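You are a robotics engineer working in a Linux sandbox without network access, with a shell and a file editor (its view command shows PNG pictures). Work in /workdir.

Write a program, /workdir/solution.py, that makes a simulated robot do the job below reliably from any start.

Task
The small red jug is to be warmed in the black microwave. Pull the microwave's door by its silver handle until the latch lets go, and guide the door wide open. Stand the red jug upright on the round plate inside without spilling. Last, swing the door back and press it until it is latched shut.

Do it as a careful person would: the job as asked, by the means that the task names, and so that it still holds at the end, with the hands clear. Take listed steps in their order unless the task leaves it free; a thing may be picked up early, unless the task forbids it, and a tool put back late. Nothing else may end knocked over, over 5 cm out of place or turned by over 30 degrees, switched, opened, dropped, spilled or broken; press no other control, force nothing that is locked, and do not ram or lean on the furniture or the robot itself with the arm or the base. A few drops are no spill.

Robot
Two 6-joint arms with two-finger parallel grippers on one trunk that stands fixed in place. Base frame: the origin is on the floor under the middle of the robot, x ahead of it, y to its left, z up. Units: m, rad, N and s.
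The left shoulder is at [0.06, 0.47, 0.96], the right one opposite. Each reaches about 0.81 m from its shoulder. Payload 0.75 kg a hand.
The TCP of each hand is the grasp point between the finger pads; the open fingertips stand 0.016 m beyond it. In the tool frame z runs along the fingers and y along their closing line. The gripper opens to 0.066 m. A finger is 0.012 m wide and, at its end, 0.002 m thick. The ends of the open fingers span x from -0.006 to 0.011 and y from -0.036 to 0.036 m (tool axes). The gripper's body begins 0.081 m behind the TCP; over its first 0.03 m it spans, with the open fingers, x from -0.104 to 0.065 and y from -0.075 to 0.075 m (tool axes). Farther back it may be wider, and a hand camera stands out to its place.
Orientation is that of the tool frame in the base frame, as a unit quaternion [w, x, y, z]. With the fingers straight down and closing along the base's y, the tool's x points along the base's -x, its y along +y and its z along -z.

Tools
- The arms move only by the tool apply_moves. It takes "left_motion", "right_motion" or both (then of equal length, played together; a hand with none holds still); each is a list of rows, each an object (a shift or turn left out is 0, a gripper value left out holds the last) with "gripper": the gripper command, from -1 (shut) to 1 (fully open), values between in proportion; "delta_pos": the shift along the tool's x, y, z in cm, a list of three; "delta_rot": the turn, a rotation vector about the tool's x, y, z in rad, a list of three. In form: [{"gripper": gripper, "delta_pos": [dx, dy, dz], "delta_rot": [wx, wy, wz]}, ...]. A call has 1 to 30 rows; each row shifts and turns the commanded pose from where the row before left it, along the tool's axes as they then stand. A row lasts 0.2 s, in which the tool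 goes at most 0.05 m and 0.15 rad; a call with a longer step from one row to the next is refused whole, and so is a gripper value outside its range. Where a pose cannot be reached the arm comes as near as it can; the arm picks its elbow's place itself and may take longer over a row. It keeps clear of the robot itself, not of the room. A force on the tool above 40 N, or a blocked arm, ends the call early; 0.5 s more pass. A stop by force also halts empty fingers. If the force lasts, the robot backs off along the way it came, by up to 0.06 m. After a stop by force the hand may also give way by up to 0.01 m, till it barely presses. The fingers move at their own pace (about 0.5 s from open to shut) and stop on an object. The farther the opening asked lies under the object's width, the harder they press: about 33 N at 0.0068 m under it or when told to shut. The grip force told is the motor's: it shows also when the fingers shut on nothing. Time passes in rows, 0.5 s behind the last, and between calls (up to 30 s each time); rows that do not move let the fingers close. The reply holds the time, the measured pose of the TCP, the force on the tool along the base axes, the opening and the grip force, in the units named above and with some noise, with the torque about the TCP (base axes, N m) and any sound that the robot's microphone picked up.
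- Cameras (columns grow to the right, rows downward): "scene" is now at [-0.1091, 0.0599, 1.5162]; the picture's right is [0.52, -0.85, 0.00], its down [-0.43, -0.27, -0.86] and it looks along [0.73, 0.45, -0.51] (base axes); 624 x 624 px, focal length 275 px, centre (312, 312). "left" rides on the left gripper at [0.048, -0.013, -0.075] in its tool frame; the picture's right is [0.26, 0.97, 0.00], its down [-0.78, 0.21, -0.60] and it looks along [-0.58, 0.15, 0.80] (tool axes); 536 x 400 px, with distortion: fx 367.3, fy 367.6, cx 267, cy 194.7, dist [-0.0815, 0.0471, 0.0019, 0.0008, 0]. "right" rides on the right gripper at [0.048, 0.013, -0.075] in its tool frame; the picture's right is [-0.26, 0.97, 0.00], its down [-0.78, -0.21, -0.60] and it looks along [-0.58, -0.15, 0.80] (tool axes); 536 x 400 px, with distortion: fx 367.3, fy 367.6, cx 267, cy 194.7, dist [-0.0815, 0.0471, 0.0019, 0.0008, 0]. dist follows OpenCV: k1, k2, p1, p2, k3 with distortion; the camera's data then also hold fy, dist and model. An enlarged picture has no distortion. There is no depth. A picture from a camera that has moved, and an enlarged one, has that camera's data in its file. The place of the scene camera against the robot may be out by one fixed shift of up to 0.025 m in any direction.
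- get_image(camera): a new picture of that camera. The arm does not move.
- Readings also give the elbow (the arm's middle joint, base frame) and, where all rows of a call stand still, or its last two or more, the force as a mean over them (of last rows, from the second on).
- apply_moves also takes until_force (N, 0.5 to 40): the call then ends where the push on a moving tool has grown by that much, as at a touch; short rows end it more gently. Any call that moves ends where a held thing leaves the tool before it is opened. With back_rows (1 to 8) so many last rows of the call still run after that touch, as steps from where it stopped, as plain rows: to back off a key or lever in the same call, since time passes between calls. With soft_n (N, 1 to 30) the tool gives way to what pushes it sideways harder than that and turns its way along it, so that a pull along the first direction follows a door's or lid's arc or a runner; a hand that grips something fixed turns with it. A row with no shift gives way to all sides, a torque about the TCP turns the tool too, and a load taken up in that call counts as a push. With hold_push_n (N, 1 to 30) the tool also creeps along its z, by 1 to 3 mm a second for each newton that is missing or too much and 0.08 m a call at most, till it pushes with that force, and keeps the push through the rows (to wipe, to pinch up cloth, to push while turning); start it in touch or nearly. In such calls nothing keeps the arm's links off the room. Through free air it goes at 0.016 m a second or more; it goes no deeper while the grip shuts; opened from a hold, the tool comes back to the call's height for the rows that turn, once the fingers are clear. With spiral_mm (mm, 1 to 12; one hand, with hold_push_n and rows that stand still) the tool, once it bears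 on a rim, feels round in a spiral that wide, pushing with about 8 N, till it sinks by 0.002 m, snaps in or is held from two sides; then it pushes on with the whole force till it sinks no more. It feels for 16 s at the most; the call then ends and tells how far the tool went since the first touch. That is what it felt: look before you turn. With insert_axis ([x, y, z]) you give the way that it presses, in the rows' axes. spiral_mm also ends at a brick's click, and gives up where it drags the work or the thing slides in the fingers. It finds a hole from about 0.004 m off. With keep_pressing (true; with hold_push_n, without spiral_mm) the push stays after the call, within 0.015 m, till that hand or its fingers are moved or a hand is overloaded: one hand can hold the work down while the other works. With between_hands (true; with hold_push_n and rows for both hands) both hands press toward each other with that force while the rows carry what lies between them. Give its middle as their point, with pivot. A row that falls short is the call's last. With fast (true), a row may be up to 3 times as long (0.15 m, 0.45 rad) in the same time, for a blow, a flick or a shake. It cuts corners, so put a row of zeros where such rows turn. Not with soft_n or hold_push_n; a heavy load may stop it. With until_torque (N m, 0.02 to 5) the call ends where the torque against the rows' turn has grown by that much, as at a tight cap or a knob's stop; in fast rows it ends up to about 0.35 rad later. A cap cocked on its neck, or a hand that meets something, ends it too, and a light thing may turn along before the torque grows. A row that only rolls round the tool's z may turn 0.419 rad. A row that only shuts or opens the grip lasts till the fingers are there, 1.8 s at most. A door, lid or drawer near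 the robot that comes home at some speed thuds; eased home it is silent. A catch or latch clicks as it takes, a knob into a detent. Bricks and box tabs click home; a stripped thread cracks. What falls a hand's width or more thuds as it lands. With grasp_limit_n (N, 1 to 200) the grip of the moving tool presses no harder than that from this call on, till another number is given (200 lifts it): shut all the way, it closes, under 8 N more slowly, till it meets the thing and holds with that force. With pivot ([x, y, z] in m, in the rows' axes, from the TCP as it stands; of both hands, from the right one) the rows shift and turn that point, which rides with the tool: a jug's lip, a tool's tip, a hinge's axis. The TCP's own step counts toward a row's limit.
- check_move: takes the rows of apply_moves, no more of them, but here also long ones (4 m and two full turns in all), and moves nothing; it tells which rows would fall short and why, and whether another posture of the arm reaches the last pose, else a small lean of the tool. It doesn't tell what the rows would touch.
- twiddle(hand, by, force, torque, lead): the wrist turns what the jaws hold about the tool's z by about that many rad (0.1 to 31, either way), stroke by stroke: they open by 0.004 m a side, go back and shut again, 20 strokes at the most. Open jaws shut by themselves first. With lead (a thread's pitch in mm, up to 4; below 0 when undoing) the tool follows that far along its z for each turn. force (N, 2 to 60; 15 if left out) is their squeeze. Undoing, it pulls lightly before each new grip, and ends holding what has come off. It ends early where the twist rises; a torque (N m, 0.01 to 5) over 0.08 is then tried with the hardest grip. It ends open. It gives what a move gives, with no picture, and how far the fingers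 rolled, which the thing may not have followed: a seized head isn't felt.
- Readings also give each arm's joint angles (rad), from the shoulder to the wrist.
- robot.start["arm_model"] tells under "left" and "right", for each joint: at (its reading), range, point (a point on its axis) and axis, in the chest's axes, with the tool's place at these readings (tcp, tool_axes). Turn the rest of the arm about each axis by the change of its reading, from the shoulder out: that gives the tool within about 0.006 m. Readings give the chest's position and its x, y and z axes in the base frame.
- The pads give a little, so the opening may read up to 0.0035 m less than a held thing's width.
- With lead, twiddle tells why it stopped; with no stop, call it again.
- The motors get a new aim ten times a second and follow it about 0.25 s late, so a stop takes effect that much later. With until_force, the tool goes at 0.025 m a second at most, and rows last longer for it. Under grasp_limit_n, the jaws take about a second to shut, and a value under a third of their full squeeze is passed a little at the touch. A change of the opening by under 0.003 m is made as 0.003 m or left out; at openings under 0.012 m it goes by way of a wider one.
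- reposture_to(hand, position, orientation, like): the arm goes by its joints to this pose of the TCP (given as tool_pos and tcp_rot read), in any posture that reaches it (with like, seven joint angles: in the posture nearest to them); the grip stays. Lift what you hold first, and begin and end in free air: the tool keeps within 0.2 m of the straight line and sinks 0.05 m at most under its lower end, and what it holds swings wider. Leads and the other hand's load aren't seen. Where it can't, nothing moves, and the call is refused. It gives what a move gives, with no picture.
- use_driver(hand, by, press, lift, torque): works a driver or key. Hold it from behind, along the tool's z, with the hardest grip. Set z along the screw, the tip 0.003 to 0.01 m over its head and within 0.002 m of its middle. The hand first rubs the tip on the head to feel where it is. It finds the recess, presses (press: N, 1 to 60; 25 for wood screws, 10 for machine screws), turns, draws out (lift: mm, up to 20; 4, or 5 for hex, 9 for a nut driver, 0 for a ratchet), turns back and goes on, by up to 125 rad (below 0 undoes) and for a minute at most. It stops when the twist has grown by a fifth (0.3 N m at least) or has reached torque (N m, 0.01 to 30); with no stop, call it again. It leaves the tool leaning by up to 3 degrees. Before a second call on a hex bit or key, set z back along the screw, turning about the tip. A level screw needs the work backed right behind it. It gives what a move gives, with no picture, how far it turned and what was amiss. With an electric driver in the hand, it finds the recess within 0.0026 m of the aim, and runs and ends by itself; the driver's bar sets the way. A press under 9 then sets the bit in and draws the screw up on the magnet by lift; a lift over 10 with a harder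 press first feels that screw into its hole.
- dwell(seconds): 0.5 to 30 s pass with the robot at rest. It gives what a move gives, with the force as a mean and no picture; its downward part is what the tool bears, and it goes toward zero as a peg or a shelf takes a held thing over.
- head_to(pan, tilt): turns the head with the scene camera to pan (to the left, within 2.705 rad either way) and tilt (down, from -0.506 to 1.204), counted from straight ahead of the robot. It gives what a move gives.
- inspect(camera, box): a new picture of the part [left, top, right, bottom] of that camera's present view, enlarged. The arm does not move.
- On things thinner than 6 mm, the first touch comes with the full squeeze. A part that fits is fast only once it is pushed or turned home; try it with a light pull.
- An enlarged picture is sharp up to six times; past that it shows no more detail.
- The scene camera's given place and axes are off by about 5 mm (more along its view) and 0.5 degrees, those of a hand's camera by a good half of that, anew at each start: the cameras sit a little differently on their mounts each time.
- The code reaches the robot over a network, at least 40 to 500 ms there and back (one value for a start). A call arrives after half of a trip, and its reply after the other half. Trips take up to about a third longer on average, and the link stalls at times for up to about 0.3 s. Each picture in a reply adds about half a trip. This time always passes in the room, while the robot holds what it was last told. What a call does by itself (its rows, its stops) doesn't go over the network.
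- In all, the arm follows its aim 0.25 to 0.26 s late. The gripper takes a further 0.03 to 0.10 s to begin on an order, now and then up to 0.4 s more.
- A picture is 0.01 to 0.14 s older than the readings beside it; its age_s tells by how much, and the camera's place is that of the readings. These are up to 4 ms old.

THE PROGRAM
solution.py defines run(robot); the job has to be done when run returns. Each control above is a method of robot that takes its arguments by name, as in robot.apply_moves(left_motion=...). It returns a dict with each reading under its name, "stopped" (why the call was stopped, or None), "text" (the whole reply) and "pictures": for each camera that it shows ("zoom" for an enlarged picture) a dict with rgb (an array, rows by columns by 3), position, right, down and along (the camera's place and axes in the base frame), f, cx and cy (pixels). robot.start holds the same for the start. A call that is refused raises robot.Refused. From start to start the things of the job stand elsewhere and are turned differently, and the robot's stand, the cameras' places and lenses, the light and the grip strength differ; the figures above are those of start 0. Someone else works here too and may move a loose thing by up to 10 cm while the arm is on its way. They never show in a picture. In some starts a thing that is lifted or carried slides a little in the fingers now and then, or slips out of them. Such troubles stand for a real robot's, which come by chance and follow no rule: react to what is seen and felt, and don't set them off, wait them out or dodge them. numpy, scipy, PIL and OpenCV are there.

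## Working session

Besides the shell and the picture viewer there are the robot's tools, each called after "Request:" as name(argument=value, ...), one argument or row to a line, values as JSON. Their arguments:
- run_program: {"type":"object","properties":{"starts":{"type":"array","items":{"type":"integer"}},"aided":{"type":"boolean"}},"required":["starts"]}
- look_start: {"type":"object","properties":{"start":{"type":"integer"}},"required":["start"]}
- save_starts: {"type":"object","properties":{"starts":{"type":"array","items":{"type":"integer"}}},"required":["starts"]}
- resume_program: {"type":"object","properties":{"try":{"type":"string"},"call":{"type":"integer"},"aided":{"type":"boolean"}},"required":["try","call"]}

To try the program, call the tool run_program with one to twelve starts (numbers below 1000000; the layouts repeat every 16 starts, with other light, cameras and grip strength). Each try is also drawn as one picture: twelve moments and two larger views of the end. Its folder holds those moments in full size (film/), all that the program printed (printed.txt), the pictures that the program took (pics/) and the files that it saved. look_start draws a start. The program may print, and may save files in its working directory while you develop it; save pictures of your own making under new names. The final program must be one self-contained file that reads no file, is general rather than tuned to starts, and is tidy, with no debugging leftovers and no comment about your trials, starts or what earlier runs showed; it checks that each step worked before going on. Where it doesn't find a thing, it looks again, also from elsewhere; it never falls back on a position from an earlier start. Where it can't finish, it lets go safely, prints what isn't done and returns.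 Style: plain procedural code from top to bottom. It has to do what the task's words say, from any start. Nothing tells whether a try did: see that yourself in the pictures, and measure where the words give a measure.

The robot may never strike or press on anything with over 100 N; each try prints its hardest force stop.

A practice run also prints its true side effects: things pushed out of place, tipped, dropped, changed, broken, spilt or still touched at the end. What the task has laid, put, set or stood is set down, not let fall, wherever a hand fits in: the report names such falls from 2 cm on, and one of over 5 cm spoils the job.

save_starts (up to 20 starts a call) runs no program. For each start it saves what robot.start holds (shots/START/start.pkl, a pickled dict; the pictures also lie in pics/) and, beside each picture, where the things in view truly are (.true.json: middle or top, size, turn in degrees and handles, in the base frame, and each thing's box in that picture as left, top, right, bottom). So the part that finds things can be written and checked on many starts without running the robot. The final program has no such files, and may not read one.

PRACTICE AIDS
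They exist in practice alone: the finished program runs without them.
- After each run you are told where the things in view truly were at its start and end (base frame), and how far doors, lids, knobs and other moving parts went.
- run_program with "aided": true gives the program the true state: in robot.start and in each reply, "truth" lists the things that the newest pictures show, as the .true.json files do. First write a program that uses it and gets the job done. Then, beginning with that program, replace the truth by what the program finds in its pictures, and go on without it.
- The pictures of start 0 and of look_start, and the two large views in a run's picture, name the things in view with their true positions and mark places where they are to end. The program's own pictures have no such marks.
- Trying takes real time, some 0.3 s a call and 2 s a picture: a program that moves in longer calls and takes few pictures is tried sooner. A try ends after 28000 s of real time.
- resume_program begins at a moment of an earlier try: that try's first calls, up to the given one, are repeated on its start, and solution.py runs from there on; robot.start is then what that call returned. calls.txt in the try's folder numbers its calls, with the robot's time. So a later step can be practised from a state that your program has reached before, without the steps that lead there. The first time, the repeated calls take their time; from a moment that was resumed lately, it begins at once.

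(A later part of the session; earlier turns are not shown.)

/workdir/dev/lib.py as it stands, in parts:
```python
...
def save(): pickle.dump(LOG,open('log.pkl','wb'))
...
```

Request:
run_program(
  starts=[1008,1009,1010,1011,1012,1013,1014,1015,1016,1017,1018,1019],
)

```text
start 1008: the program ran to its end; ended at 386 s after 181 calls; force stops 0; side effects: none; picture: runs/043_start1008/film.png
truly, at the start (base frame, m): microwave door middle [0.646, 0.436, 1.011], turned to 0.0 degrees (shut 0.0, open 100.0); starter culture jug middle [0.81, 0.18, 1.183], turned 38.0 degrees; microwave time dial middle [0.621, 0.192, 1.017], turned to -0.0 degrees (shut 0.0, open 330.0); microwave stop button middle [0.63, 0.214, 0.909], slid to -0.0 (shut 0.0, open 0.002)
truly, at the end (base frame, m): microwave door middle [0.646, 0.436, 1.011], turned to -0.0 degrees (shut 0.0, open 100.0); microwave time dial middle [0.621, 0.192, 1.017], turned to -0.0 degrees (shut 0.0, open 330.0)
truly, parts that move: microwave door turns from 0 (shut) to 100 (open) degrees: 0 at the start, 0 to 91.8 on the way, -0 at the end; microwave time dial turns from 0 (shut) to 330 (open) degrees: -0 at the start, -0 to -0 on the way, -0 at the end; microwave stop button slides from 0 (shut) to 2 (open) mm: -0 at the start, -0 to -0 on the way, -0 at the end; microwave start button slides from 0 (shut) to 2 (open) mm: -0 at the start, -0 to -0 on the way, -0 at the end; microwave turntable turns from 0 (shut) to 90 (open) degrees: 0 at the start, 0 to 0 on the way, 0 at the end; rice cooker heat dial turns from 210 (shut) to 0 (open) degrees: 210 at the start, 210 to 210 on the way, 210 at the end; second sideboard drawer slides from 0 (shut) to 320 (open) mm: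 0 at the start, 0 to 0 on the way, 0 at the end; first sideboard drawer slides from 0 (shut) to 320 (open) mm: 0 at the start, 0 to 239.4 on the way, 0.1 at the end

start 1009: the program ran to its end; ended at 396 s after 195 calls; force stops 0; side effects: none; picture: runs/043_start1009/film.png
truly, at the start (base frame, m): microwave door middle [0.646, 0.536, 1.011], turned to 0.0 degrees (shut 0.0, open 100.0); starter culture jug middle [0.854, 0.368, 1.183], turned -21.0 degrees
truly, at the end (base frame, m): microwave door middle [0.646, 0.536, 1.011], turned to -0.0 degrees (shut 0.0, open 100.0); starter culture jug middle [0.798, 0.507, 0.945], turned -79.0 degrees; microwave time dial middle [0.621, 0.292, 1.017], turned to -0.0 degrees (shut 0.0, open 330.0)
truly, parts that move: microwave door turns from 0 (shut) to 100 (open) degrees: 0 at the start, 0 to 91.6 on the way, -0 at the end; microwave time dial turns from 0 (shut) to 330 (open) degrees: -0 at the start, -0 to -0 on the way, -0 at the end; microwave start button slides from 0 (shut) to 2 (open) mm: -0 at the start, -0 to -0 on the way, -0 at the end; microwave stop button slides from 0 (shut) to 2 (open) mm: -0 at the start, -0 to -0 on the way, -0 at the end; rice cooker heat dial turns from 210 (shut) to 0 (open) degrees: 210 at the start, 210 to 210 on the way, 210 at the end; microwave turntable turns from 0 (shut) to 90 (open) degrees: 0 at the start, 0 to 0 on the way, 0 at the end; second sideboard drawer slides from 0 (shut) to 320 (open) mm: 0 at the start, 0 to 0 on the way, 0 at the end; first sideboard drawer slides from 0 (shut) to 320 (open) mm: 0 at the start, 0 to 237.3 on the way, -0 at the end

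start 1010: the program ran to its end; ended at 465 s after 206 calls; force stops 1, the hardest at 40 N; side effects: none; picture: runs/043_start1010/film.png
truly, at the start (base frame, m): microwave door middle [0.646, 0.436, 1.011], turned to 0.0 degrees (shut 0.0, open 100.0); starter culture jug middle [0.798, 0.177, 1.183], turned 144.0 degrees; microwave time dial middle [0.621, 0.192, 1.017], turned to -0.0 degrees (shut 0.0, open 330.0); microwave stop button middle [0.63, 0.214, 0.909], slid to -0.0 (shut 0.0, open 0.002)
truly, at the end (base frame, m): microwave door middle [0.646, 0.436, 1.011], turned to -0.0 degrees (shut 0.0, open 100.0); starter culture jug middle [0.789, 0.418, 0.945], turned -81.0 degrees; microwave time dial middle [0.621, 0.192, 1.017], turned to -0.0 degrees (shut 0.0, open 330.0)
truly, parts that move: microwave door turns from 0 (shut) to 100 (open) degrees: 0 at the start, 0 to 91.8 on the way, -0 at the end; microwave time dial turns from 0 (shut) to 330 (open) degrees: -0 at the start, -0 to -0 on the way, -0 at the end; microwave stop button slides from 0 (shut) to 2 (open) mm: -0 at the start, -0 to -0 on the way, -0 at the end; microwave start button slides from 0 (shut) to 2 (open) mm: -0 at the start, -0 to -0 on the way, -0 at the end; rice cooker heat dial turns from 210 (shut) to 0 (open) degrees: 210 at the start, 210 to 210 on the way, 210 at the end; microwave turntable turns from 0 (shut) to 90 (open) degrees: 0 at the start, -0.2 to 0 on the way, -0.2 at the end; second sideboard drawer slides from 0 (shut) to 320 (open) mm: 0 at the start, 0 to 0 on the way, 0 at the end; first sideboard drawer slides from 0 (shut) to 320 (open) mm: 0 at the start, 0 to 239.3 on the way, -0 at the end

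start 1011: the program ran to its end; ended at 337 s after 187 calls; force stops 0; side effects: none; picture: runs/043_start1011/film.png
truly, at the start (base frame, m): microwave door middle [0.646, 0.536, 1.011], turned to 0.0 degrees (shut 0.0, open 100.0); starter culture jug middle [0.818, 0.277, 1.183], turned -17.0 degrees
truly, at the end (base frame, m): microwave door middle [0.646, 0.536, 1.011], turned to 0.0 degrees (shut 0.0, open 100.0); starter culture jug middle [0.797, 0.5, 0.945], turned -71.0 degrees; microwave time dial middle [0.621, 0.292, 1.017], turned to -0.0 degrees (shut 0.0, open 330.0)
truly, parts that move: microwave door turns from 0 (shut) to 100 (open) degrees: 0 at the start, 0 to 91.9 on the way, 0 at the end; microwave time dial turns from 0 (shut) to 330 (open) degrees: -0 at the start, -0 to -0 on the way, -0 at the end; microwave stop button slides from 0 (shut) to 2 (open) mm: -0 at the start, -0 to -0 on the way, -0 at the end; microwave start button slides from 0 (shut) to 2 (open) mm: -0 at the start, -0 to -0 on the way, -0 at the end; microwave turntable turns from 0 (shut) to 90 (open) degrees: 0 at the start, 0 to 0 on the way, -0 at the end; rice cooker heat dial turns from 210 (shut) to 0 (open) degrees: 210 at the start, 210 to 210 on the way, 210 at the end; second sideboard drawer slides from 0 (shut) to 320 (open) mm: 0 at the start, 0 to 0 on the way, 0 at the end; first sideboard drawer slides from 0 (shut) to 320 (open) mm: 0 at the start, 0 to 237.7 on the way, 0.8 at the end

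start 1012: the program ran to its end; ended at 249 s after 140 calls; force stops 0; side effects: none; picture: runs/043_start1012/film.png
truly, at the start (base frame, m): microwave door middle [0.646, 0.436, 1.011], turned to 0.0 degrees (shut 0.0, open 100.0); starter culture jug middle [0.699, 0.189, 1.183], turned 69.0 degrees; microwave time dial middle [0.621, 0.192, 1.017], turned to -0.0 degrees (shut 0.0, open 330.0); microwave stop button middle [0.63, 0.214, 0.909], slid to -0.0 (shut 0.0, open 0.002)
truly, at the end (base frame, m): microwave door middle [0.646, 0.436, 1.011], turned to -0.0 degrees (shut 0.0, open 100.0); starter culture jug middle [0.802, 0.448, 0.945], turned 72.0 degrees; microwave plate top [0.826, 0.428, 0.912], turned -90.0 degrees
truly, parts that move: microwave door turns from 0 (shut) to 100 (open) degrees: 0 at the start, 0 to 91.8 on the way, -0 at the end; microwave time dial turns from 0 (shut) to 330 (open) degrees: -0 at the start, -0 to -0 on the way, -0 at the end; microwave stop button slides from 0 (shut) to 2 (open) mm: -0 at the start, -0 to -0 on the way, -0 at the end; microwave start button slides from 0 (shut) to 2 (open) mm: -0 at the start, -0 to -0 on the way, -0 at the end; rice cooker heat dial turns from 210 (shut) to 0 (open) degrees: 210 at the start, 210 to 210 on the way, 210 at the end; microwave turntable turns from 0 (shut) to 90 (open) degrees: 0 at the start, 0 to 0.1 on the way, 0.1 at the end; second sideboard drawer slides from 0 (shut) to 320 (open) mm: 0 at the start, 0 to 0 on the way, 0 at the end; first sideboard drawer slides from 0 (shut) to 320 (open) mm: 0 at the start, 0 to 0 on the way, 0 at the end

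start 1013: the program ran to its end; ended at 363 s after 198 calls; force stops 0; side effects: none; picture: runs/043_start1013/film.png
truly, at the start (base frame, m): microwave door middle [0.646, 0.436, 1.011], turned to 0.0 degrees (shut 0.0, open 100.0); starter culture jug middle [0.833, 0.187, 1.183], turned 143.0 degrees; microwave time dial middle [0.621, 0.192, 1.017], turned to -0.0 degrees (shut 0.0, open 330.0)
truly, at the end (base frame, m): microwave door middle [0.646, 0.436, 1.011], turned to 0.0 degrees (shut 0.0, open 100.0); starter culture jug middle [0.798, 0.411, 0.945], turned -83.0 degrees
truly, parts that move: microwave door turns from 0 (shut) to 100 (open) degrees: 0 at the start, 0 to 91.1 on the way, 0 at the end; microwave time dial turns from 0 (shut) to 330 (open) degrees: -0 at the start, -0 to -0 on the way, -0 at the end; microwave start button slides from 0 (shut) to 2 (open) mm: -0 at the start, -0 to -0 on the way, -0 at the end; microwave stop button slides from 0 (shut) to 2 (open) mm: -0 at the start, -0 to -0 on the way, -0 at the end; rice cooker heat dial turns from 210 (shut) to 0 (open) degrees: 210 at the start, 210 to 210 on the way, 210 at the end; microwave turntable turns from 0 (shut) to 90 (open) degrees: 0 at the start, 0 to 0.2 on the way, 0.2 at the end; second sideboard drawer slides from 0 (shut) to 320 (open) mm: 0 at the start, 0 to 0 on the way, 0 at the end; first sideboard drawer slides from 0 (shut) to 320 (open) mm: 0 at the start, 0 to 241.4 on the way, -0 at the end

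start 1014: the program ran to its end; ended at 399 s after 222 calls; force stops 3, the hardest at 40 N; side effects: none; picture: runs/043_start1014/film.png
truly, at the start (base frame, m): microwave door middle [0.646, 0.436, 1.011], turned to 0.0 degrees (shut 0.0, open 100.0); starter culture jug middle [0.779, 0.248, 1.183], turned -148.0 degrees; microwave time dial middle [0.621, 0.192, 1.017], turned to -0.0 degrees (shut 0.0, open 330.0)
truly, at the end (base frame, m): microwave door middle [0.646, 0.436, 1.011], turned to -0.0 degrees (shut 0.0, open 100.0); starter culture jug middle [0.795, 0.412, 0.945], turned -87.0 degrees; microwave time dial middle [0.621, 0.192, 1.017], turned to -0.0 degrees (shut 0.0, open 330.0)
truly, parts that move: microwave door turns from 0 (shut) to 100 (open) degrees: 0 at the start, 0 to 93.5 on the way, -0 at the end; microwave time dial turns from 0 (shut) to 330 (open) degrees: -0 at the start, -0 to -0 on the way, -0 at the end; microwave stop button slides from 0 (shut) to 2 (open) mm: -0 at the start, -0 to -0 on the way, -0 at the end; microwave start button slides from 0 (shut) to 2 (open) mm: -0 at the start, -0 to -0 on the way, -0 at the end; microwave turntable turns from 0 (shut) to 90 (open) degrees: 0 at the start, 0 to 0 on the way, 0 at the end; rice cooker heat dial turns from 210 (shut) to 0 (open) degrees: 210 at the start, 210 to 210 on the way, 210 at the end; second sideboard drawer slides from 0 (shut) to 320 (open) mm: 0 at the start, 0 to 0 on the way, 0 at the end; first sideboard drawer slides from 0 (shut) to 320 (open) mm: 0 at the start, 0 to 240.6 on the way, -0 at the end

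start 1015: the program ran to its end; ended at 330 s after 168 calls; force stops 1, the hardest at 40 N; side effects: none; picture: runs/043_start1015/film.png
truly, at the start (base frame, m): microwave door middle [0.646, 0.536, 1.011], turned to 0.0 degrees (shut 0.0, open 100.0); starter culture jug middle [0.771, 0.392, 1.183], turned 109.0 degrees; microwave time dial middle [0.621, 0.292, 1.017], turned to -0.0 degrees (shut 0.0, open 330.0); microwave stop button middle [0.63, 0.314, 0.909], slid to -0.0 (shut 0.0, open 0.002); microwave start button middle [0.63, 0.27, 0.909], slid to -0.0 (shut 0.0, open 0.002)
truly, at the end (base frame, m): microwave door middle [0.646, 0.536, 1.011], turned to -0.0 degrees (shut 0.0, open 100.0); starter culture jug middle [0.796, 0.543, 0.945], turned 87.0 degrees; microwave time dial middle [0.621, 0.292, 1.017], turned to -0.0 degrees (shut 0.0, open 330.0)
truly, parts that move: microwave door turns from 0 (shut) to 100 (open) degrees: 0 at the start, 0 to 92.1 on the way, -0 at the end; microwave time dial turns from 0 (shut) to 330 (open) degrees: -0 at the start, -0 to -0 on the way, -0 at the end; microwave stop button slides from 0 (shut) to 2 (open) mm: -0 at the start, -0 to -0 on the way, -0 at the end; microwave start button slides from 0 (shut) to 2 (open) mm: -0 at the start, -0 to -0 on the way, -0 at the end; rice cooker heat dial turns from 210 (shut) to 0 (open) degrees: 210 at the start, 210 to 210 on the way, 210 at the end; microwave turntable turns from 0 (shut) to 90 (open) degrees: 0 at the start, 0 to 0 on the way, -0 at the end; second sideboard drawer slides from 0 (shut) to 320 (open) mm: 0 at the start, 0 to 0 on the way, 0 at the end; first sideboard drawer slides from 0 (shut) to 320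 (open) mm: 0 at the start, 0 to 236.9 on the way, 0.9 at the end

start 1016: the program ran to its end; ended at 44 s after 23 calls; force stops 0; side effects: none; picture: runs/043_start1016/film.png
truly, at the start (base frame, m): microwave door middle [0.573, 0.553, 1.011], turned to 0.0 degrees (shut 0.0, open 100.0); starter culture jug middle [0.724, 0.496, 1.183], turned 109.0 degrees
truly, at the end (base frame, m): microwave door middle [0.573, 0.553, 1.011], turned to 0.0 degrees (shut 0.0, open 100.0); starter culture jug middle [0.724, 0.496, 1.183], turned 109.0 degrees
truly, parts that move: microwave door turns from 0 (shut) to 100 (open) degrees: 0 at the start, 0 to 0 on the way, 0 at the end; microwave time dial turns from 0 (shut) to 330 (open) degrees: -0 at the start, -0 to -0 on the way, -0 at the end; microwave stop button slides from 0 (shut) to 2 (open) mm: -0 at the start, -0 to -0 on the way, -0 at the end; microwave start button slides from 0 (shut) to 2 (open) mm: -0 at the start, -0 to -0 on the way, -0 at the end; microwave turntable turns from 0 (shut) to 90 (open) degrees: 0 at the start, 0 to 0 on the way, 0 at the end; first sideboard drawer slides from 0 (shut) to 320 (open) mm: 0 at the start, 0 to 0 on the way, 0 at the end
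Not done: the whole job (the open door would stand between the arm and the plate).

start 1017: the program ran to its end; ended at 498 s after 294 calls; force stops 0; side effects: best spoon tipped; best spoon on the floor; best spoon was pushed out of place; best spoon was dropped, not set down; picture: runs/043_start1017/film.png
truly, at the start (base frame, m): microwave door middle [0.646, 0.436, 1.011], turned to 0.0 degrees (shut 0.0, open 100.0); starter culture jug middle [0.84, 0.246, 1.183], turned -146.0 degrees; microwave time dial middle [0.621, 0.192, 1.017], turned to -0.0 degrees (shut 0.0, open 330.0); microwave stop button middle [0.63, 0.214, 0.909], slid to -0.0 (shut 0.0, open 0.002); microwave start button middle [0.63, 0.17, 0.909], slid to -0.0 (shut 0.0, open 0.002)
truly, at the end (base frame, m): microwave door middle [0.646, 0.436, 1.011], turned to -0.0 degrees (shut 0.0, open 100.0)
truly, parts that move: microwave door turns from 0 (shut) to 100 (open) degrees: 0 at the start, 0 to 92.6 on the way, -0 at the end; microwave time dial turns from 0 (shut) to 330 (open) degrees: -0 at the start, -0 to -0 on the way, -0 at the end; microwave stop button slides from 0 (shut) to 2 (open) mm: -0 at the start, -0 to -0 on the way, -0 at the end; microwave start button slides from 0 (shut) to 2 (open) mm: -0 at the start, -0 to -0 on the way, -0 at the end; microwave turntable turns from 0 (shut) to 90 (open) degrees: 0 at the start, 0 to 0 on the way, 0 at the end; rice cooker heat dial turns from 210 (shut) to 0 (open) degrees: 210 at the start, 210 to 210 on the way, 210 at the end; second sideboard drawer slides from 0 (shut) to 320 (open) mm: 0 at the start, 0 to 0 on the way, 0 at the end; first sideboard drawer slides from 0 (shut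) to 320 (open) mm: 0 at the start, 0 to 241.2 on the way, 0.3 at the end
Not done: putting a spoon back (it isn't seen in its place in the drawer).

start 1018: the program ran to its end; ended at 452 s after 252 calls; force stops 0; side effects: none; picture: runs/043_start1018/film.png
truly, at the start (base frame, m): microwave door middle [0.646, 0.536, 1.011], turned to 0.0 degrees (shut 0.0, open 100.0); starter culture jug middle [0.842, 0.296, 1.183], turned 49.0 degrees; microwave time dial middle [0.621, 0.292, 1.017], turned to -0.0 degrees (shut 0.0, open 330.0); microwave stop button middle [0.63, 0.314, 0.909], slid to -0.0 (shut 0.0, open 0.002); microwave start button middle [0.63, 0.27, 0.909], slid to -0.0 (shut 0.0, open 0.002)
truly, at the end (base frame, m): microwave door middle [0.646, 0.536, 1.011], turned to -0.0 degrees (shut 0.0, open 100.0); starter culture jug middle [0.798, 0.51, 0.945], turned -89.0 degrees; microwave time dial middle [0.621, 0.292, 1.017], turned to -0.0 degrees (shut 0.0, open 330.0)
truly, parts that move: microwave door turns from 0 (shut) to 100 (open) degrees: 0 at the start, 0 to 92 on the way, -0 at the end; microwave time dial turns from 0 (shut) to 330 (open) degrees: -0 at the start, -0 to -0 on the way, -0 at the end; microwave stop button slides from 0 (shut) to 2 (open) mm: -0 at the start, -0 to -0 on the way, -0 at the end; microwave start button slides from 0 (shut) to 2 (open) mm: -0 at the start, -0 to -0 on the way, -0 at the end; microwave turntable turns from 0 (shut) to 90 (open) degrees: 0 at the start, -0.4 to 0 on the way, -0.4 at the end; rice cooker heat dial turns from 210 (shut) to 0 (open) degrees: 210 at the start, 210 to 210 on the way, 210 at the end; second sideboard drawer slides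 from 0 (shut) to 320 (open) mm: 0 at the start, 0 to 0 on the way, 0 at the end; first sideboard drawer slides from 0 (shut) to 320 (open) mm: 0 at the start, 0 to 239.6 on the way, -0 at the end

start 1019: the program ran to its end; ended at 409 s after 195 calls; force stops 2, the hardest at 40 N; side effects: none; picture: runs/043_start1019/film.png
truly, at the start (base frame, m): microwave door middle [0.646, 0.536, 1.011], turned to 0.0 degrees (shut 0.0, open 100.0); starter culture jug middle [0.788, 0.308, 1.183], turned 134.0 degrees; microwave time dial middle [0.621, 0.292, 1.017], turned to -0.0 degrees (shut 0.0, open 330.0); microwave stop button middle [0.63, 0.314, 0.909], slid to -0.0 (shut 0.0, open 0.002); microwave start button middle [0.63, 0.27, 0.909], slid to -0.0 (shut 0.0, open 0.002)
truly, at the end (base frame, m): microwave door middle [0.646, 0.536, 1.011], turned to -0.0 degrees (shut 0.0, open 100.0); starter culture jug middle [0.797, 0.533, 0.945], turned 87.0 degrees; microwave time dial middle [0.621, 0.292, 1.017], turned to -0.0 degrees (shut 0.0, open 330.0)
truly, parts that move: microwave door turns from 0 (shut) to 100 (open) degrees: 0 at the start, 0 to 91.6 on the way, -0 at the end; microwave time dial turns from 0 (shut) to 330 (open) degrees: -0 at the start, -0 to -0 on the way, -0 at the end; microwave stop button slides from 0 (shut) to 2 (open) mm: -0 at the start, -0 to -0 on the way, -0 at the end; microwave start button slides from 0 (shut) to 2 (open) mm: -0 at the start, -0 to -0 on the way, -0 at the end; microwave turntable turns from 0 (shut) to 90 (open) degrees: 0 at the start, 0 to 0 on the way, 0 at the end; rice cooker heat dial turns from 210 (shut) to 0 (open) degrees: 210 at the start, 210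 to 210 on the way, 210 at the end; second sideboard drawer slides from 0 (shut) to 320 (open) mm: 0 at the start, 0 to 0 on the way, 0 at the end; first sideboard drawer slides from 0 (shut) to 320 (open) mm: 0 at the start, 0 to 237.9 on the way, -0 at the end
```

```bash
cd /workdir; ls runs/043_start1017/pics | tr '\n' ' ' | cut -c1-1500; echo; ls runs/043_start1017/film; grep -v "apply_moves" runs/043_start1017/calls.txt | awk '$2>120 && $2<300' | tr '\n' ';'
```

```text
000_left.json 000_left.png 000_right.json 000_right.png 000_scene.json 000_scene.png 008_scene.json 008_scene.png 009_zoom.json 009_zoom.png 013_left.json 013_left.png 015_left.json 015_left.png 017_left.json 017_left.png 020_left.json 020_left.png 022_left.json 022_left.png 025_left.json 025_left.png 027_left.json 027_left.png 046_zoom.json 046_zoom.png 050_left.json 050_left.png 051_zoom.json 051_zoom.png 070_zoom.json 070_zoom.png 072_left.json 072_left.png 090_left.json 090_left.png 111_left.json 111_left.png 136_left.json 136_left.png 137_zoom.json 137_zoom.png 141_left.json 141_left.png 156_left.json 156_left.png 157_zoom.json 157_zoom.png 160_left.json 160_left.png 166_left.json 166_left.png 167_zoom.json 167_zoom.png 169_left.json 169_left.png 172_left.json 172_left.png 174_left.json 174_left.png 176_left.json 176_left.png 178_left.json 178_left.png 189_left.json 189_left.png 191_left.json 191_left.png 193_left.json 193_left.png 194_zoom.json 194_zoom.png 196_left.json 196_left.png 222_left.json 222_left.png 223_zoom.json 223_zoom.png 226_left.json 226_left.png 233_left.json 233_left.png 234_zoom.json 234_zoom.png 249_zoom.json 249_zoom.png 251_left.json 251_left.png 253_left.json 253_left.png 255_left.json 255_left.png 260_left.json 260_left.png 273_zoom.json 273_zoom.png 275_left.json 275_left.png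 279_left.json 279_left.png 281_left.json 281_left.png 300_left.json 300_left.png 303_left.json 303_left.png 304_zoom.json 304_zoom.png 

00_0s.png
01_17s.png
02_44s.png
03_70s.png
04_96s.png
05_121s.png
06_164s.png
07_214s.png
08_265s.png
09_335s.png
10_422s.png
11_498s.png
90 139.4 s get_image;111 174.8 s get_image;112 175.2 s inspect;116 180.5 s get_image;128 216.1 s get_image;129 216.4 s inspect;132 220.7 s get_image;134 225.3 s reposture_to;137 232.4 s get_image;138 232.7 s inspect;140 235.5 s get_image;142 237.3 s get_image;144 241.7 s get_image;146 243.0 s get_image;148 244.5 s get_image;158 258.8 s get_image;160 260.1 s get_image;162 261.6 s get_image;163 262.1 s inspect;165 262.9 s get_image;
```

```bash
cd /workdir; ls; ls runs | tail -30; ls runs/043_start1017/pics | tr '\n' ' '; cat runs/043_start1017/printed.txt
```

```text
__pycache__
b.sh
dev
final.sh
m.png
m1.png
mk.sh
mont.py
pics
rs.sh
runs
shots
solution.py
start0
041_start88
041_start89
041_start90
041_start94
041_start95
041_start96
042_start101
042_start106
042_start111
042_start112
042_start121
042_start140
042_start83
042_start84
042_start86
042_start87
042_start91
042_start93
043_start1008
043_start1009
043_start1010
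043_start1011
043_start1012
043_start1013
043_start1014
043_start1015
043_start1016
043_start1017
043_start1018
043_start1019
000_left.json 000_left.png 000_right.json 000_right.png 000_scene.json 000_scene.png 008_scene.json 008_scene.png 009_zoom.json 009_zoom.png 013_left.json 013_left.png 015_left.json 015_left.png 017_left.json 017_left.png 020_left.json 020_left.png 022_left.json 022_left.png 025_left.json 025_left.png 027_left.json 027_left.png 046_zoom.json 046_zoom.png 050_left.json 050_left.png 051_zoom.json 051_zoom.png 070_zoom.json 070_zoom.png 072_left.json 072_left.png 090_left.json 090_left.png 111_left.json 111_left.png 136_left.json 136_left.png 137_zoom.json 137_zoom.png 141_left.json 141_left.png 156_left.json 156_left.png 157_zoom.json 157_zoom.png 160_left.json 160_left.png 166_left.json 166_left.png 167_zoom.json 167_zoom.png 169_left.json 169_left.png 172_left.json 172_left.png 174_left.json 174_left.png 176_left.json 176_left.png 178_left.json 178_left.png 189_left.json 189_left.png 191_left.json 191_left.png 193_left.json 193_left.png 194_zoom.json 194_zoom.png 196_left.json 196_left.png 222_left.json 222_left.png 223_zoom.json 223_zoom.png 226_left.json 226_left.png 233_left.json 233_left.png 234_zoom.json 234_zoom.png 249_zoom.json 249_zoom.png 251_left.json 251_left.png 253_left.json 253_left.png 255_left.json 255_left.png 260_left.json 260_left.png 273_zoom.json 273_zoom.png 275_left.json 275_left.png 279_left.json 279_left.png 281_left.json 281_left.png 300_left.json 300_left.png 303_left.json 303_left.png 304_zoom.json 304_zoom.png Not done: putting a spoon back (it isn't seen in its place in the drawer).
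```

```bash
cd /workdir/dev/src; wc -l *.py; cat k_spoon.py
```

```text
   46 a_head.py
  102 b_arm.py
   70 c_room.py
  206 d_move.py
   20 e10.py
   14 e11.py
   12 e12.py
    7 e13.py
   56 e14.py
   13 e15.py
   25 e16.py
   14 e17.py
   24 e9.py
   99 e_see.py
  172 f_oven.py
   97 g_door.py
  154 h_findjug.py
  158 i_carry.py
   85 j_drawer.py
  244 k_spoon.py
   69 m_run.py
   15 r1.py
   19 r2.py
   21 r3.py
    6 r4.py
   35 r5.py
   31 x_log.py
    4 y_state.py
 1818 total


# ---------------------------------------------------------------- a spoon from the drawer

SPOON_LENGTH, SPOON_WIDTH, DRAWER_FLOOR = 0.194, (0.004, 0.016), 0.695
# Its outline from above, in mm from its middle. A lying spoon is given by the place of its handle's end and its yaw.
SPOON = np.array([[-97, 6.5], *[[66 - 31 * np.cos(a), 19.5 * np.sin(a)] for a in np.linspace(0.13, 6.15, 19)],
                  [-97, -6.5], [-97, 6.5]])
STEM = np.array([[40, 3.3], [-50, 6.5], [-50, -6.5], [40, -3.3]])
SPOON_GRIP = 0.074


def lane_pose(x, z, pitch):
    """The hand in line with the spoon's own place, by its fingertips; x goes along with the drawer."""
    tips = np.array([x - job.drawer, job.spoon_home[0][1], z])
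    yaw = bearing(tips) if abs(bearing(tips)) < 5 * DEG else 0.0
    return backed((tips, facing(yaw, pitch * DEG)), FINGERTIP)


def spoon_pose(x, z, rise, length, pitch):
    """The fingertips on a spoon that rises from its bowl's tip at x and z, that length from the tip."""
    return lane_pose(x - length * np.cos(rise * DEG), z + length * np.sin(rise * DEG), pitch)


def find_spoon(guess):
    """Look for a spoon near the guess with the hand's camera, from one place after another; None if there is none."""
    end, yaw = guess
    along, across = heading(yaw), heading(yaw + np.pi / 2)
    for height, aside in ((0.13, 0.0), (0.11, 0.03), (0.11, -0.03)):
        place = end + 0.08 * along + aside * across - height * facing(yaw, 73 * DEG)[:, 2] + 0.03 * Z
        travel((place, facing(yaw, 108 * DEG)), 0.066)
        cam = hand_picture()
        score, middle, turn = find_outline(cam, SPOON, end + SPOON_LENGTH / 2 * along + 0.003 * Z, along, across,
                                           (25, 30), np.arange(-15, 15.1, 1.5) * DEG)
        found = middle - SPOON_LENGTH / 2 * heading(yaw + turn) - 0.003 * Z, yaw + turn
        trace('spoon', score, found[0], found[1] / DEG, cam=cam)
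        if score > 0.32:
            return found
    return None


def lying_pose(spoon, grip_at):
    """The hand on a lying spoon, from above and that far from its end."""
    return backed((spoon[0] + grip_at * heading(spoon[1]), facing(spoon[1], 71 * DEG)), FINGERTIP)


def leaning_way(grip_at):
    """The hand's poses that take the spoon from the drawer's floor to lean on its front."""
    return [spoon_pose(x, z, rise, SPOON_LENGTH - grip_at, 71 + rise) for x, z, rise in
            ((0.179, 0.726, 9), (0.15, 0.732, 29), (0.101, 0.739, 44), (0.053, 0.719, 57), (0.047, 0.69, 59))]


def lay_flat(way, grip_at):
    """Carry the spoon, held from above, along the way to its own place, and let go of it."""
    pose = lying_pose(job.spoon_home, grip_at)
    if carry(way + [moved(pose, 0.008 * Z)], 0.012):
        touch_down(pose, 0.006)
    glide(moved(let_go(0.026), 0.17 * Z))


def lean_spoon(spoon):
    """Lean the lying spoon on the drawer's front. False if it was missed or lost, or had to be laid straight first."""
    grip_at = np.clip(SPOON_GRIP, *(np.array([0.073, 0.09]) - job.drawer - spoon[0][0]))
    pose = lying_pose(spoon, grip_at)
    travel(moved(pose, 0.17 * Z), 0.026)
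    reach(moved(pose, 0.03 * Z), moved(pose, 0.012 * Z))
    touch_down(pose, 0.006)
    if shut_on(*SPOON_WIDTH) and abs(grip_at - SPOON_GRIP) > 0.004:
        lay_flat([moved(pose, 0.008 * Z)], grip_at)
        return False
    if holds(*SPOON_WIDTH) and carry(leaning_way(grip_at), 0.012):
        settle()
    leaning = holds(*SPOON_WIDTH)
    trace('leaning', width(), grip_at, true_pose()[0] - leaning_way(grip_at)[-1][0], cam=hand_picture())
    glide(moved(let_go(0.03), 0.05 * Z), lane_pose(0.0, 0.9, 110))
    return leaning


def take_spoon_end():
    """Take the leaning spoon by the end of its handle, in line with the fingers, and lift it out."""
    glide(lane_pose(-0.006, 0.912, 90), lane_pose(-0.016, 0.867, 53), opening=0.034)
    settle(0.003)
    reach(lane_pose(-0.046, 0.842, 53), pace=0.008)
    trace('at end', true_pose()[0] - lane_pose(-0.046, 0.842, 53)[0], cam=hand_picture())
    if shut_on(*SPOON_WIDTH):
        hold([backed(true_pose(), -far)[0] for far in (0.05, 0.09, 0.13, 0.16)], [0.01, 0.012, 0.02, 0.025])
    else:
        grip(0.034)
    carry([lane_pose(-0.036, 0.89, 53), lane_pose(0.004, 1.04, 50)], 0.015)
    return holds(*SPOON_WIDTH)


def spoon_in_line():
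    """Hold the spoon up before the sideboard and see whether it still sticks out, or hangs."""
    travel(lane_pose(0.004, 1.04, 50))
    cam = {**job.lens, 'rgb': hand_picture()['rgb']}
    score = max(find_outline(cam, STEM, 0.005 * Z + 0.032 * along, along, Y, (12, 6), np.arange(-4, 5) * DEG)[0]
                for along in (about('y', droop * DEG)[:, 2] for droop in range(-4, 21, 4)))
    trace('armed', width(), score, cam=cam)
    return holds(*SPOON_WIDTH) and score > 0.57


def lay_spoon():
    """Stand the held spoon on its bowl in its own place and lower its handle, even if it hangs from the fingers."""
    def leaning(rise):
        x = np.interp(rise, [10, 30, 72, 85], [0.2, 0.165, 0.162, 0.145])
        z = DRAWER_FLOOR + np.interp(rise, [45, 65], [0.002, 0.01])
        pitch = np.interp(rise, [0, 10, 20, 56, 85], [100, 99, 90, 54, 83])
        return backed(spoon_pose(x, z, rise, 0.183, pitch), -0.011)

    travel(moved(leaning(85), 0.19 * Z))
    if carry([moved(leaning(85), 0.02 * Z)], 0.015) and carry([leaning(rise) for rise in range(85, 4, -5)], 0.01):
        touch_down(leaning(2), 0.006)
    trace('laid', width(), true_pose()[0] - leaning(2)[0], cam=hand_picture())
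    glide(moved(let_go(0.03), 0.03 * Z), lane_pose(0.03, 0.89, 95))


def tidy_spoon():
    """How the spoon lies in its own place; None if it is lost. If it leans on the drawer's front, it is laid down."""
    hold([], [])
    spoon = find_spoon(job.spoon_home)
    if spoon is None:
        snapshot('lost')
        way = leaning_way(SPOON_GRIP)
        glide(lane_pose(0.0, 0.9, 110), moved(way[-1], 0.05 * Z), opening=0.04)
        if reach(way[-1], pace=0.008) and shut_on(*SPOON_WIDTH):
            lay_flat(way[::-1], SPOON_GRIP)
        else:
            glide(moved(let_go(0.04), 0.05 * Z), lane_pose(0.0, 0.9, 110))
        spoon = find_spoon(job.spoon_home)
    if spoon is None:
        print("Not done: putting a spoon back (it isn't seen in its place in the drawer).")
        job.spoon_home = None
    return spoon


def fetch_spoon():
    """Take a spoon from the drawer so that it sticks out from the fingers: the same one again, unless it is lost."""
    for _ in range(5):
        spoon = tidy_spoon() if job.spoon_home else None
        if spoon is None:
            open_drawer()
            job.spoon_home = spoon = find_spoon((np.array([-job.drawer, -0.27, DRAWER_FLOOR]), 0.0))
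            require(spoon, 'no spoon was found')
            snapshot('drawer')
        if lean_spoon(spoon) and take_spoon_end():
            snapshot('armed')
            return
    require(False, "the spoon couldn't be picked up")


# ---------------------------------------------------------------- drawing the jug within reach

# The spoon slants down from the fingers. The crook between its stem and its bowl lies CROOK beyond the TCP.
CROOK, WITHIN_REACH = 0.107, 0.69
SAFE_TOP = np.array([0.075, -0.46]), np.array([0.33, -0.06])


def sweep_of(foot, side, short):
    """The jug's bearings and the distances it gains in a sweep to that side, as long as it stays well on the top.

    The sweep goes only sideways till a jug, of which the crook falls so far short, has slid into it.
    """
    arcs = np.arange(0.0, 0.4, 0.005)
    gains = np.maximum(arcs - 2.5 * short, 0.0) / 1.75
    angles = bearing(foot) + side * arcs / (distance(foot) - gains / 2)
    spots = job.shoulder[:2] + (distance(foot) - gains)[:, None] * np.c_[np.cos(angles), np.sin(angles)]
    low, high = np.minimum(SAFE_TOP[0], spots[0] - 0.001), np.maximum(SAFE_TOP[1], spots[0] + 0.001)
    count = np.argmin(np.r_[np.all((low < spots) & (spots < high), axis=1), False])
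    return angles[:count], gains[:count]


def plan_stroke(foot, yaws):
    """Poses that slide the spoon in beside the jug, sweep it inward with the jug in its crook and draw it out.

    The jug's handle may lie at any of the yaws. A flatter hand reaches farther.
    """
    far, angle, strokes = distance(foot), bearing(foot), []
    pitch, height = (np.interp(far, [0.82, 0.85], ends) for ends in (np.radians([13, 9]), [0.053, 0.057]))
    wrist_height = OVEN_TOP + height + 0.002 + HAND * np.sin(pitch) - job.shoulder[2]
    longest = np.sqrt((LONGEST - 0.002) ** 2 - wrist_height ** 2) + HAND * np.cos(pitch) + CROOK
    first = min(far + 0.006, longest)

    def rake(towards, out, lift, slant=pitch):
        place = job.shoulder + (out - CROOK) * heading(towards)
        return in_plane(np.r_[place[:2], OVEN_TOP + height + lift], slant)

    for side in (1, -1):
        handle = max(-side * 0.066 * np.sin(yaws - angle))
        # A handle that points to the robot on the spoon's side rolls the jug outward.
        rolled = max(-side * 0.022 * np.sin(yaws - angle) * (np.cos(yaws - angle) < 0.1))
        short = max(far + max(rolled, 0.0) + 0.006 - longest, 0.0)
        angles, gains = sweep_of(foot, side, short)
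        count = np.sum(first - gains > 0.657)
        if count > 5 and short < 0.05:
            rank = short > 0.028, round(-gains[count - 1], 2), handle
            strokes.append((rank, side, handle, short, angles[:count], first - gains[:count]))
    require(strokes, 'the spoon has no room or reach to draw the jug nearer')
    _, side, handle, short, angles, outs = min(strokes)
    lane = angle - side * (max(handle, JUG_RADIUS) + 0.042) / far
    angles = angles - side * (0.03 + min(short, 0.015)) / far
    clear, last = angles[-1] - side * 0.06 / outs[-1], outs[-1]
    trace('stroke', far, first, last, side, (angles[-1] - angles[0]) / DEG, handle, short)
    way_in = [rake(lane, first - 0.17, 0.07), rake(lane, first - 0.17, 0.018, 15 * DEG),
              rake(lane, first - 0.05, 0.01), rake(lane, first, 0.002)]
    way_back = [rake(clear, min(last + 0.015, first), 0.004), rake(clear, min(last - 0.01, 0.74), 0.11),
                rake(clear, 0.56, 0.11)]
    return way_in, [rake(towards, out, 0.0) for towards, out in zip(angles, outs)], way_back


def rake_jug():
    """Draw the jug nearer, stroke by stroke, for as long as the spoon sits well in the hand."""
    for _ in range(5):
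        if not spoon_in_line():
            return
        cam, foot = find_jug()
        if distance(foot) < WITHIN_REACH:
            return
        yaws = np.arange(0, 360, 6) * DEG
        scores = handle_scores(cam, foot, yaws)
        way_in, sweep, way_back = plan_stroke(foot, yaws[scores > scores.max() - 0.15])
        travel(way_in[0])
        glide(way_in[1], pace=0.015)
        settle(0.003)
        if holds(*SPOON_WIDTH) and jug_ahead(foot, 0.012)[1] is not None and glide(*way_in[2:], pace=0.015):
            settle(0.002)
            trace('lane', width(), true_pose()[0] - way_in[-1][0], cam=oven_zoom(foot, 60))
            swept = carry(sweep, 0.008)
            trace('swept', width(), true_pose()[0] - sweep[-1][0], cam=oven_zoom(foot, 100))
            carry(way_back if swept else [moved(backed(pose_of(job.q), 0.05), 0.02 * Z), way_back[-1]], 0.015)
        else:
            carry(way_in[::-1], 0.015)


def bring_jug_nearer():
    """Borrow a spoon, draw the jug nearer with it and lay it back."""
    fetch_spoon()
    try:
        rake_jug()
    finally:
        snapshot('raked')
        if holds(*SPOON_WIDTH):
            lay_spoon()
        snapshot('laid')
```

```bash
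cd /workdir; cat mont.py; cat runs/043_start1017/calls.txt | sed -n 130,170p | cut -c1-260; python3 - <<'E'
from PIL import Image, ImageDraw
names='136_left 137_zoom 141_left 156_left 157_zoom 160_left 166_left 167_zoom'.split()
ims=[Image.open(f'runs/043_start1017/pics/{n}.png').convert('RGB') for n in names]
W,H=536,400
m=Image.new('RGB',(W*3,H*3))
for i,(n,im) in enumerate(zip(names,ims)):
    im=im.copy(); im.thumbnail((W,H)); ImageDraw.Draw(im).text((4,4),n,fill=(255,255,0)); m.paste(im,((i%3)*W,(i//3)*H))
m.save('m.png')
E
```

```text
import sys
from PIL import Image
def mont(out,files,cols,size=None):
    ims=[Image.open(f).convert('RGB') for f in files]
    if size: ims=[i.resize((size,int(i.height*size/i.width)),Image.LANCZOS) for i in ims]
    w=max(i.width for i in ims);h=max(i.height for i in ims)
    m=Image.new('RGB',(w*cols,h*((len(ims)+cols-1)//cols)))
    for k,i in enumerate(ims): m.paste(i,((k%cols)*w,(k//cols)*h))
    m.save(out)
if __name__=='__main__':
    mont(sys.argv[1],sys.argv[4:],int(sys.argv[2]),int(sys.argv[3]) or None)
130 219.1 s apply_moves
131 220.7 s apply_moves
132 220.7 s get_image
133 224.5 s apply_moves
134 225.3 s reposture_to
135 229.7 s apply_moves
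136 232.3 s apply_moves
137 232.4 s get_image
138 232.7 s inspect
139 235.4 s apply_moves
140 235.5 s get_image
141 237.2 s apply_moves
142 237.3 s get_image
143 241.6 s apply_moves
144 241.7 s get_image
145 242.9 s apply_moves
146 243.0 s get_image
147 244.4 s apply_moves
148 244.5 s get_image
149 247.7 s apply_moves
150 250.8 s apply_moves
151 251.5 s apply_moves
152 252.5 s apply_moves
153 253.4 s apply_moves
154 254.4 s apply_moves
155 255.4 s apply_moves
156 257.5 s apply_moves
157 258.7 s apply_moves
158 258.8 s get_image
159 260.0 s apply_moves
160 260.1 s get_image
161 261.5 s apply_moves
162 261.6 s get_image
163 262.1 s inspect
164 262.9 s apply_moves
165 262.9 s get_image
166 265.2 s apply_moves
167 267.7 s apply_moves
168 268.6 s apply_moves
169 269.8 s apply_moves
170 270.9 s apply_moves
```

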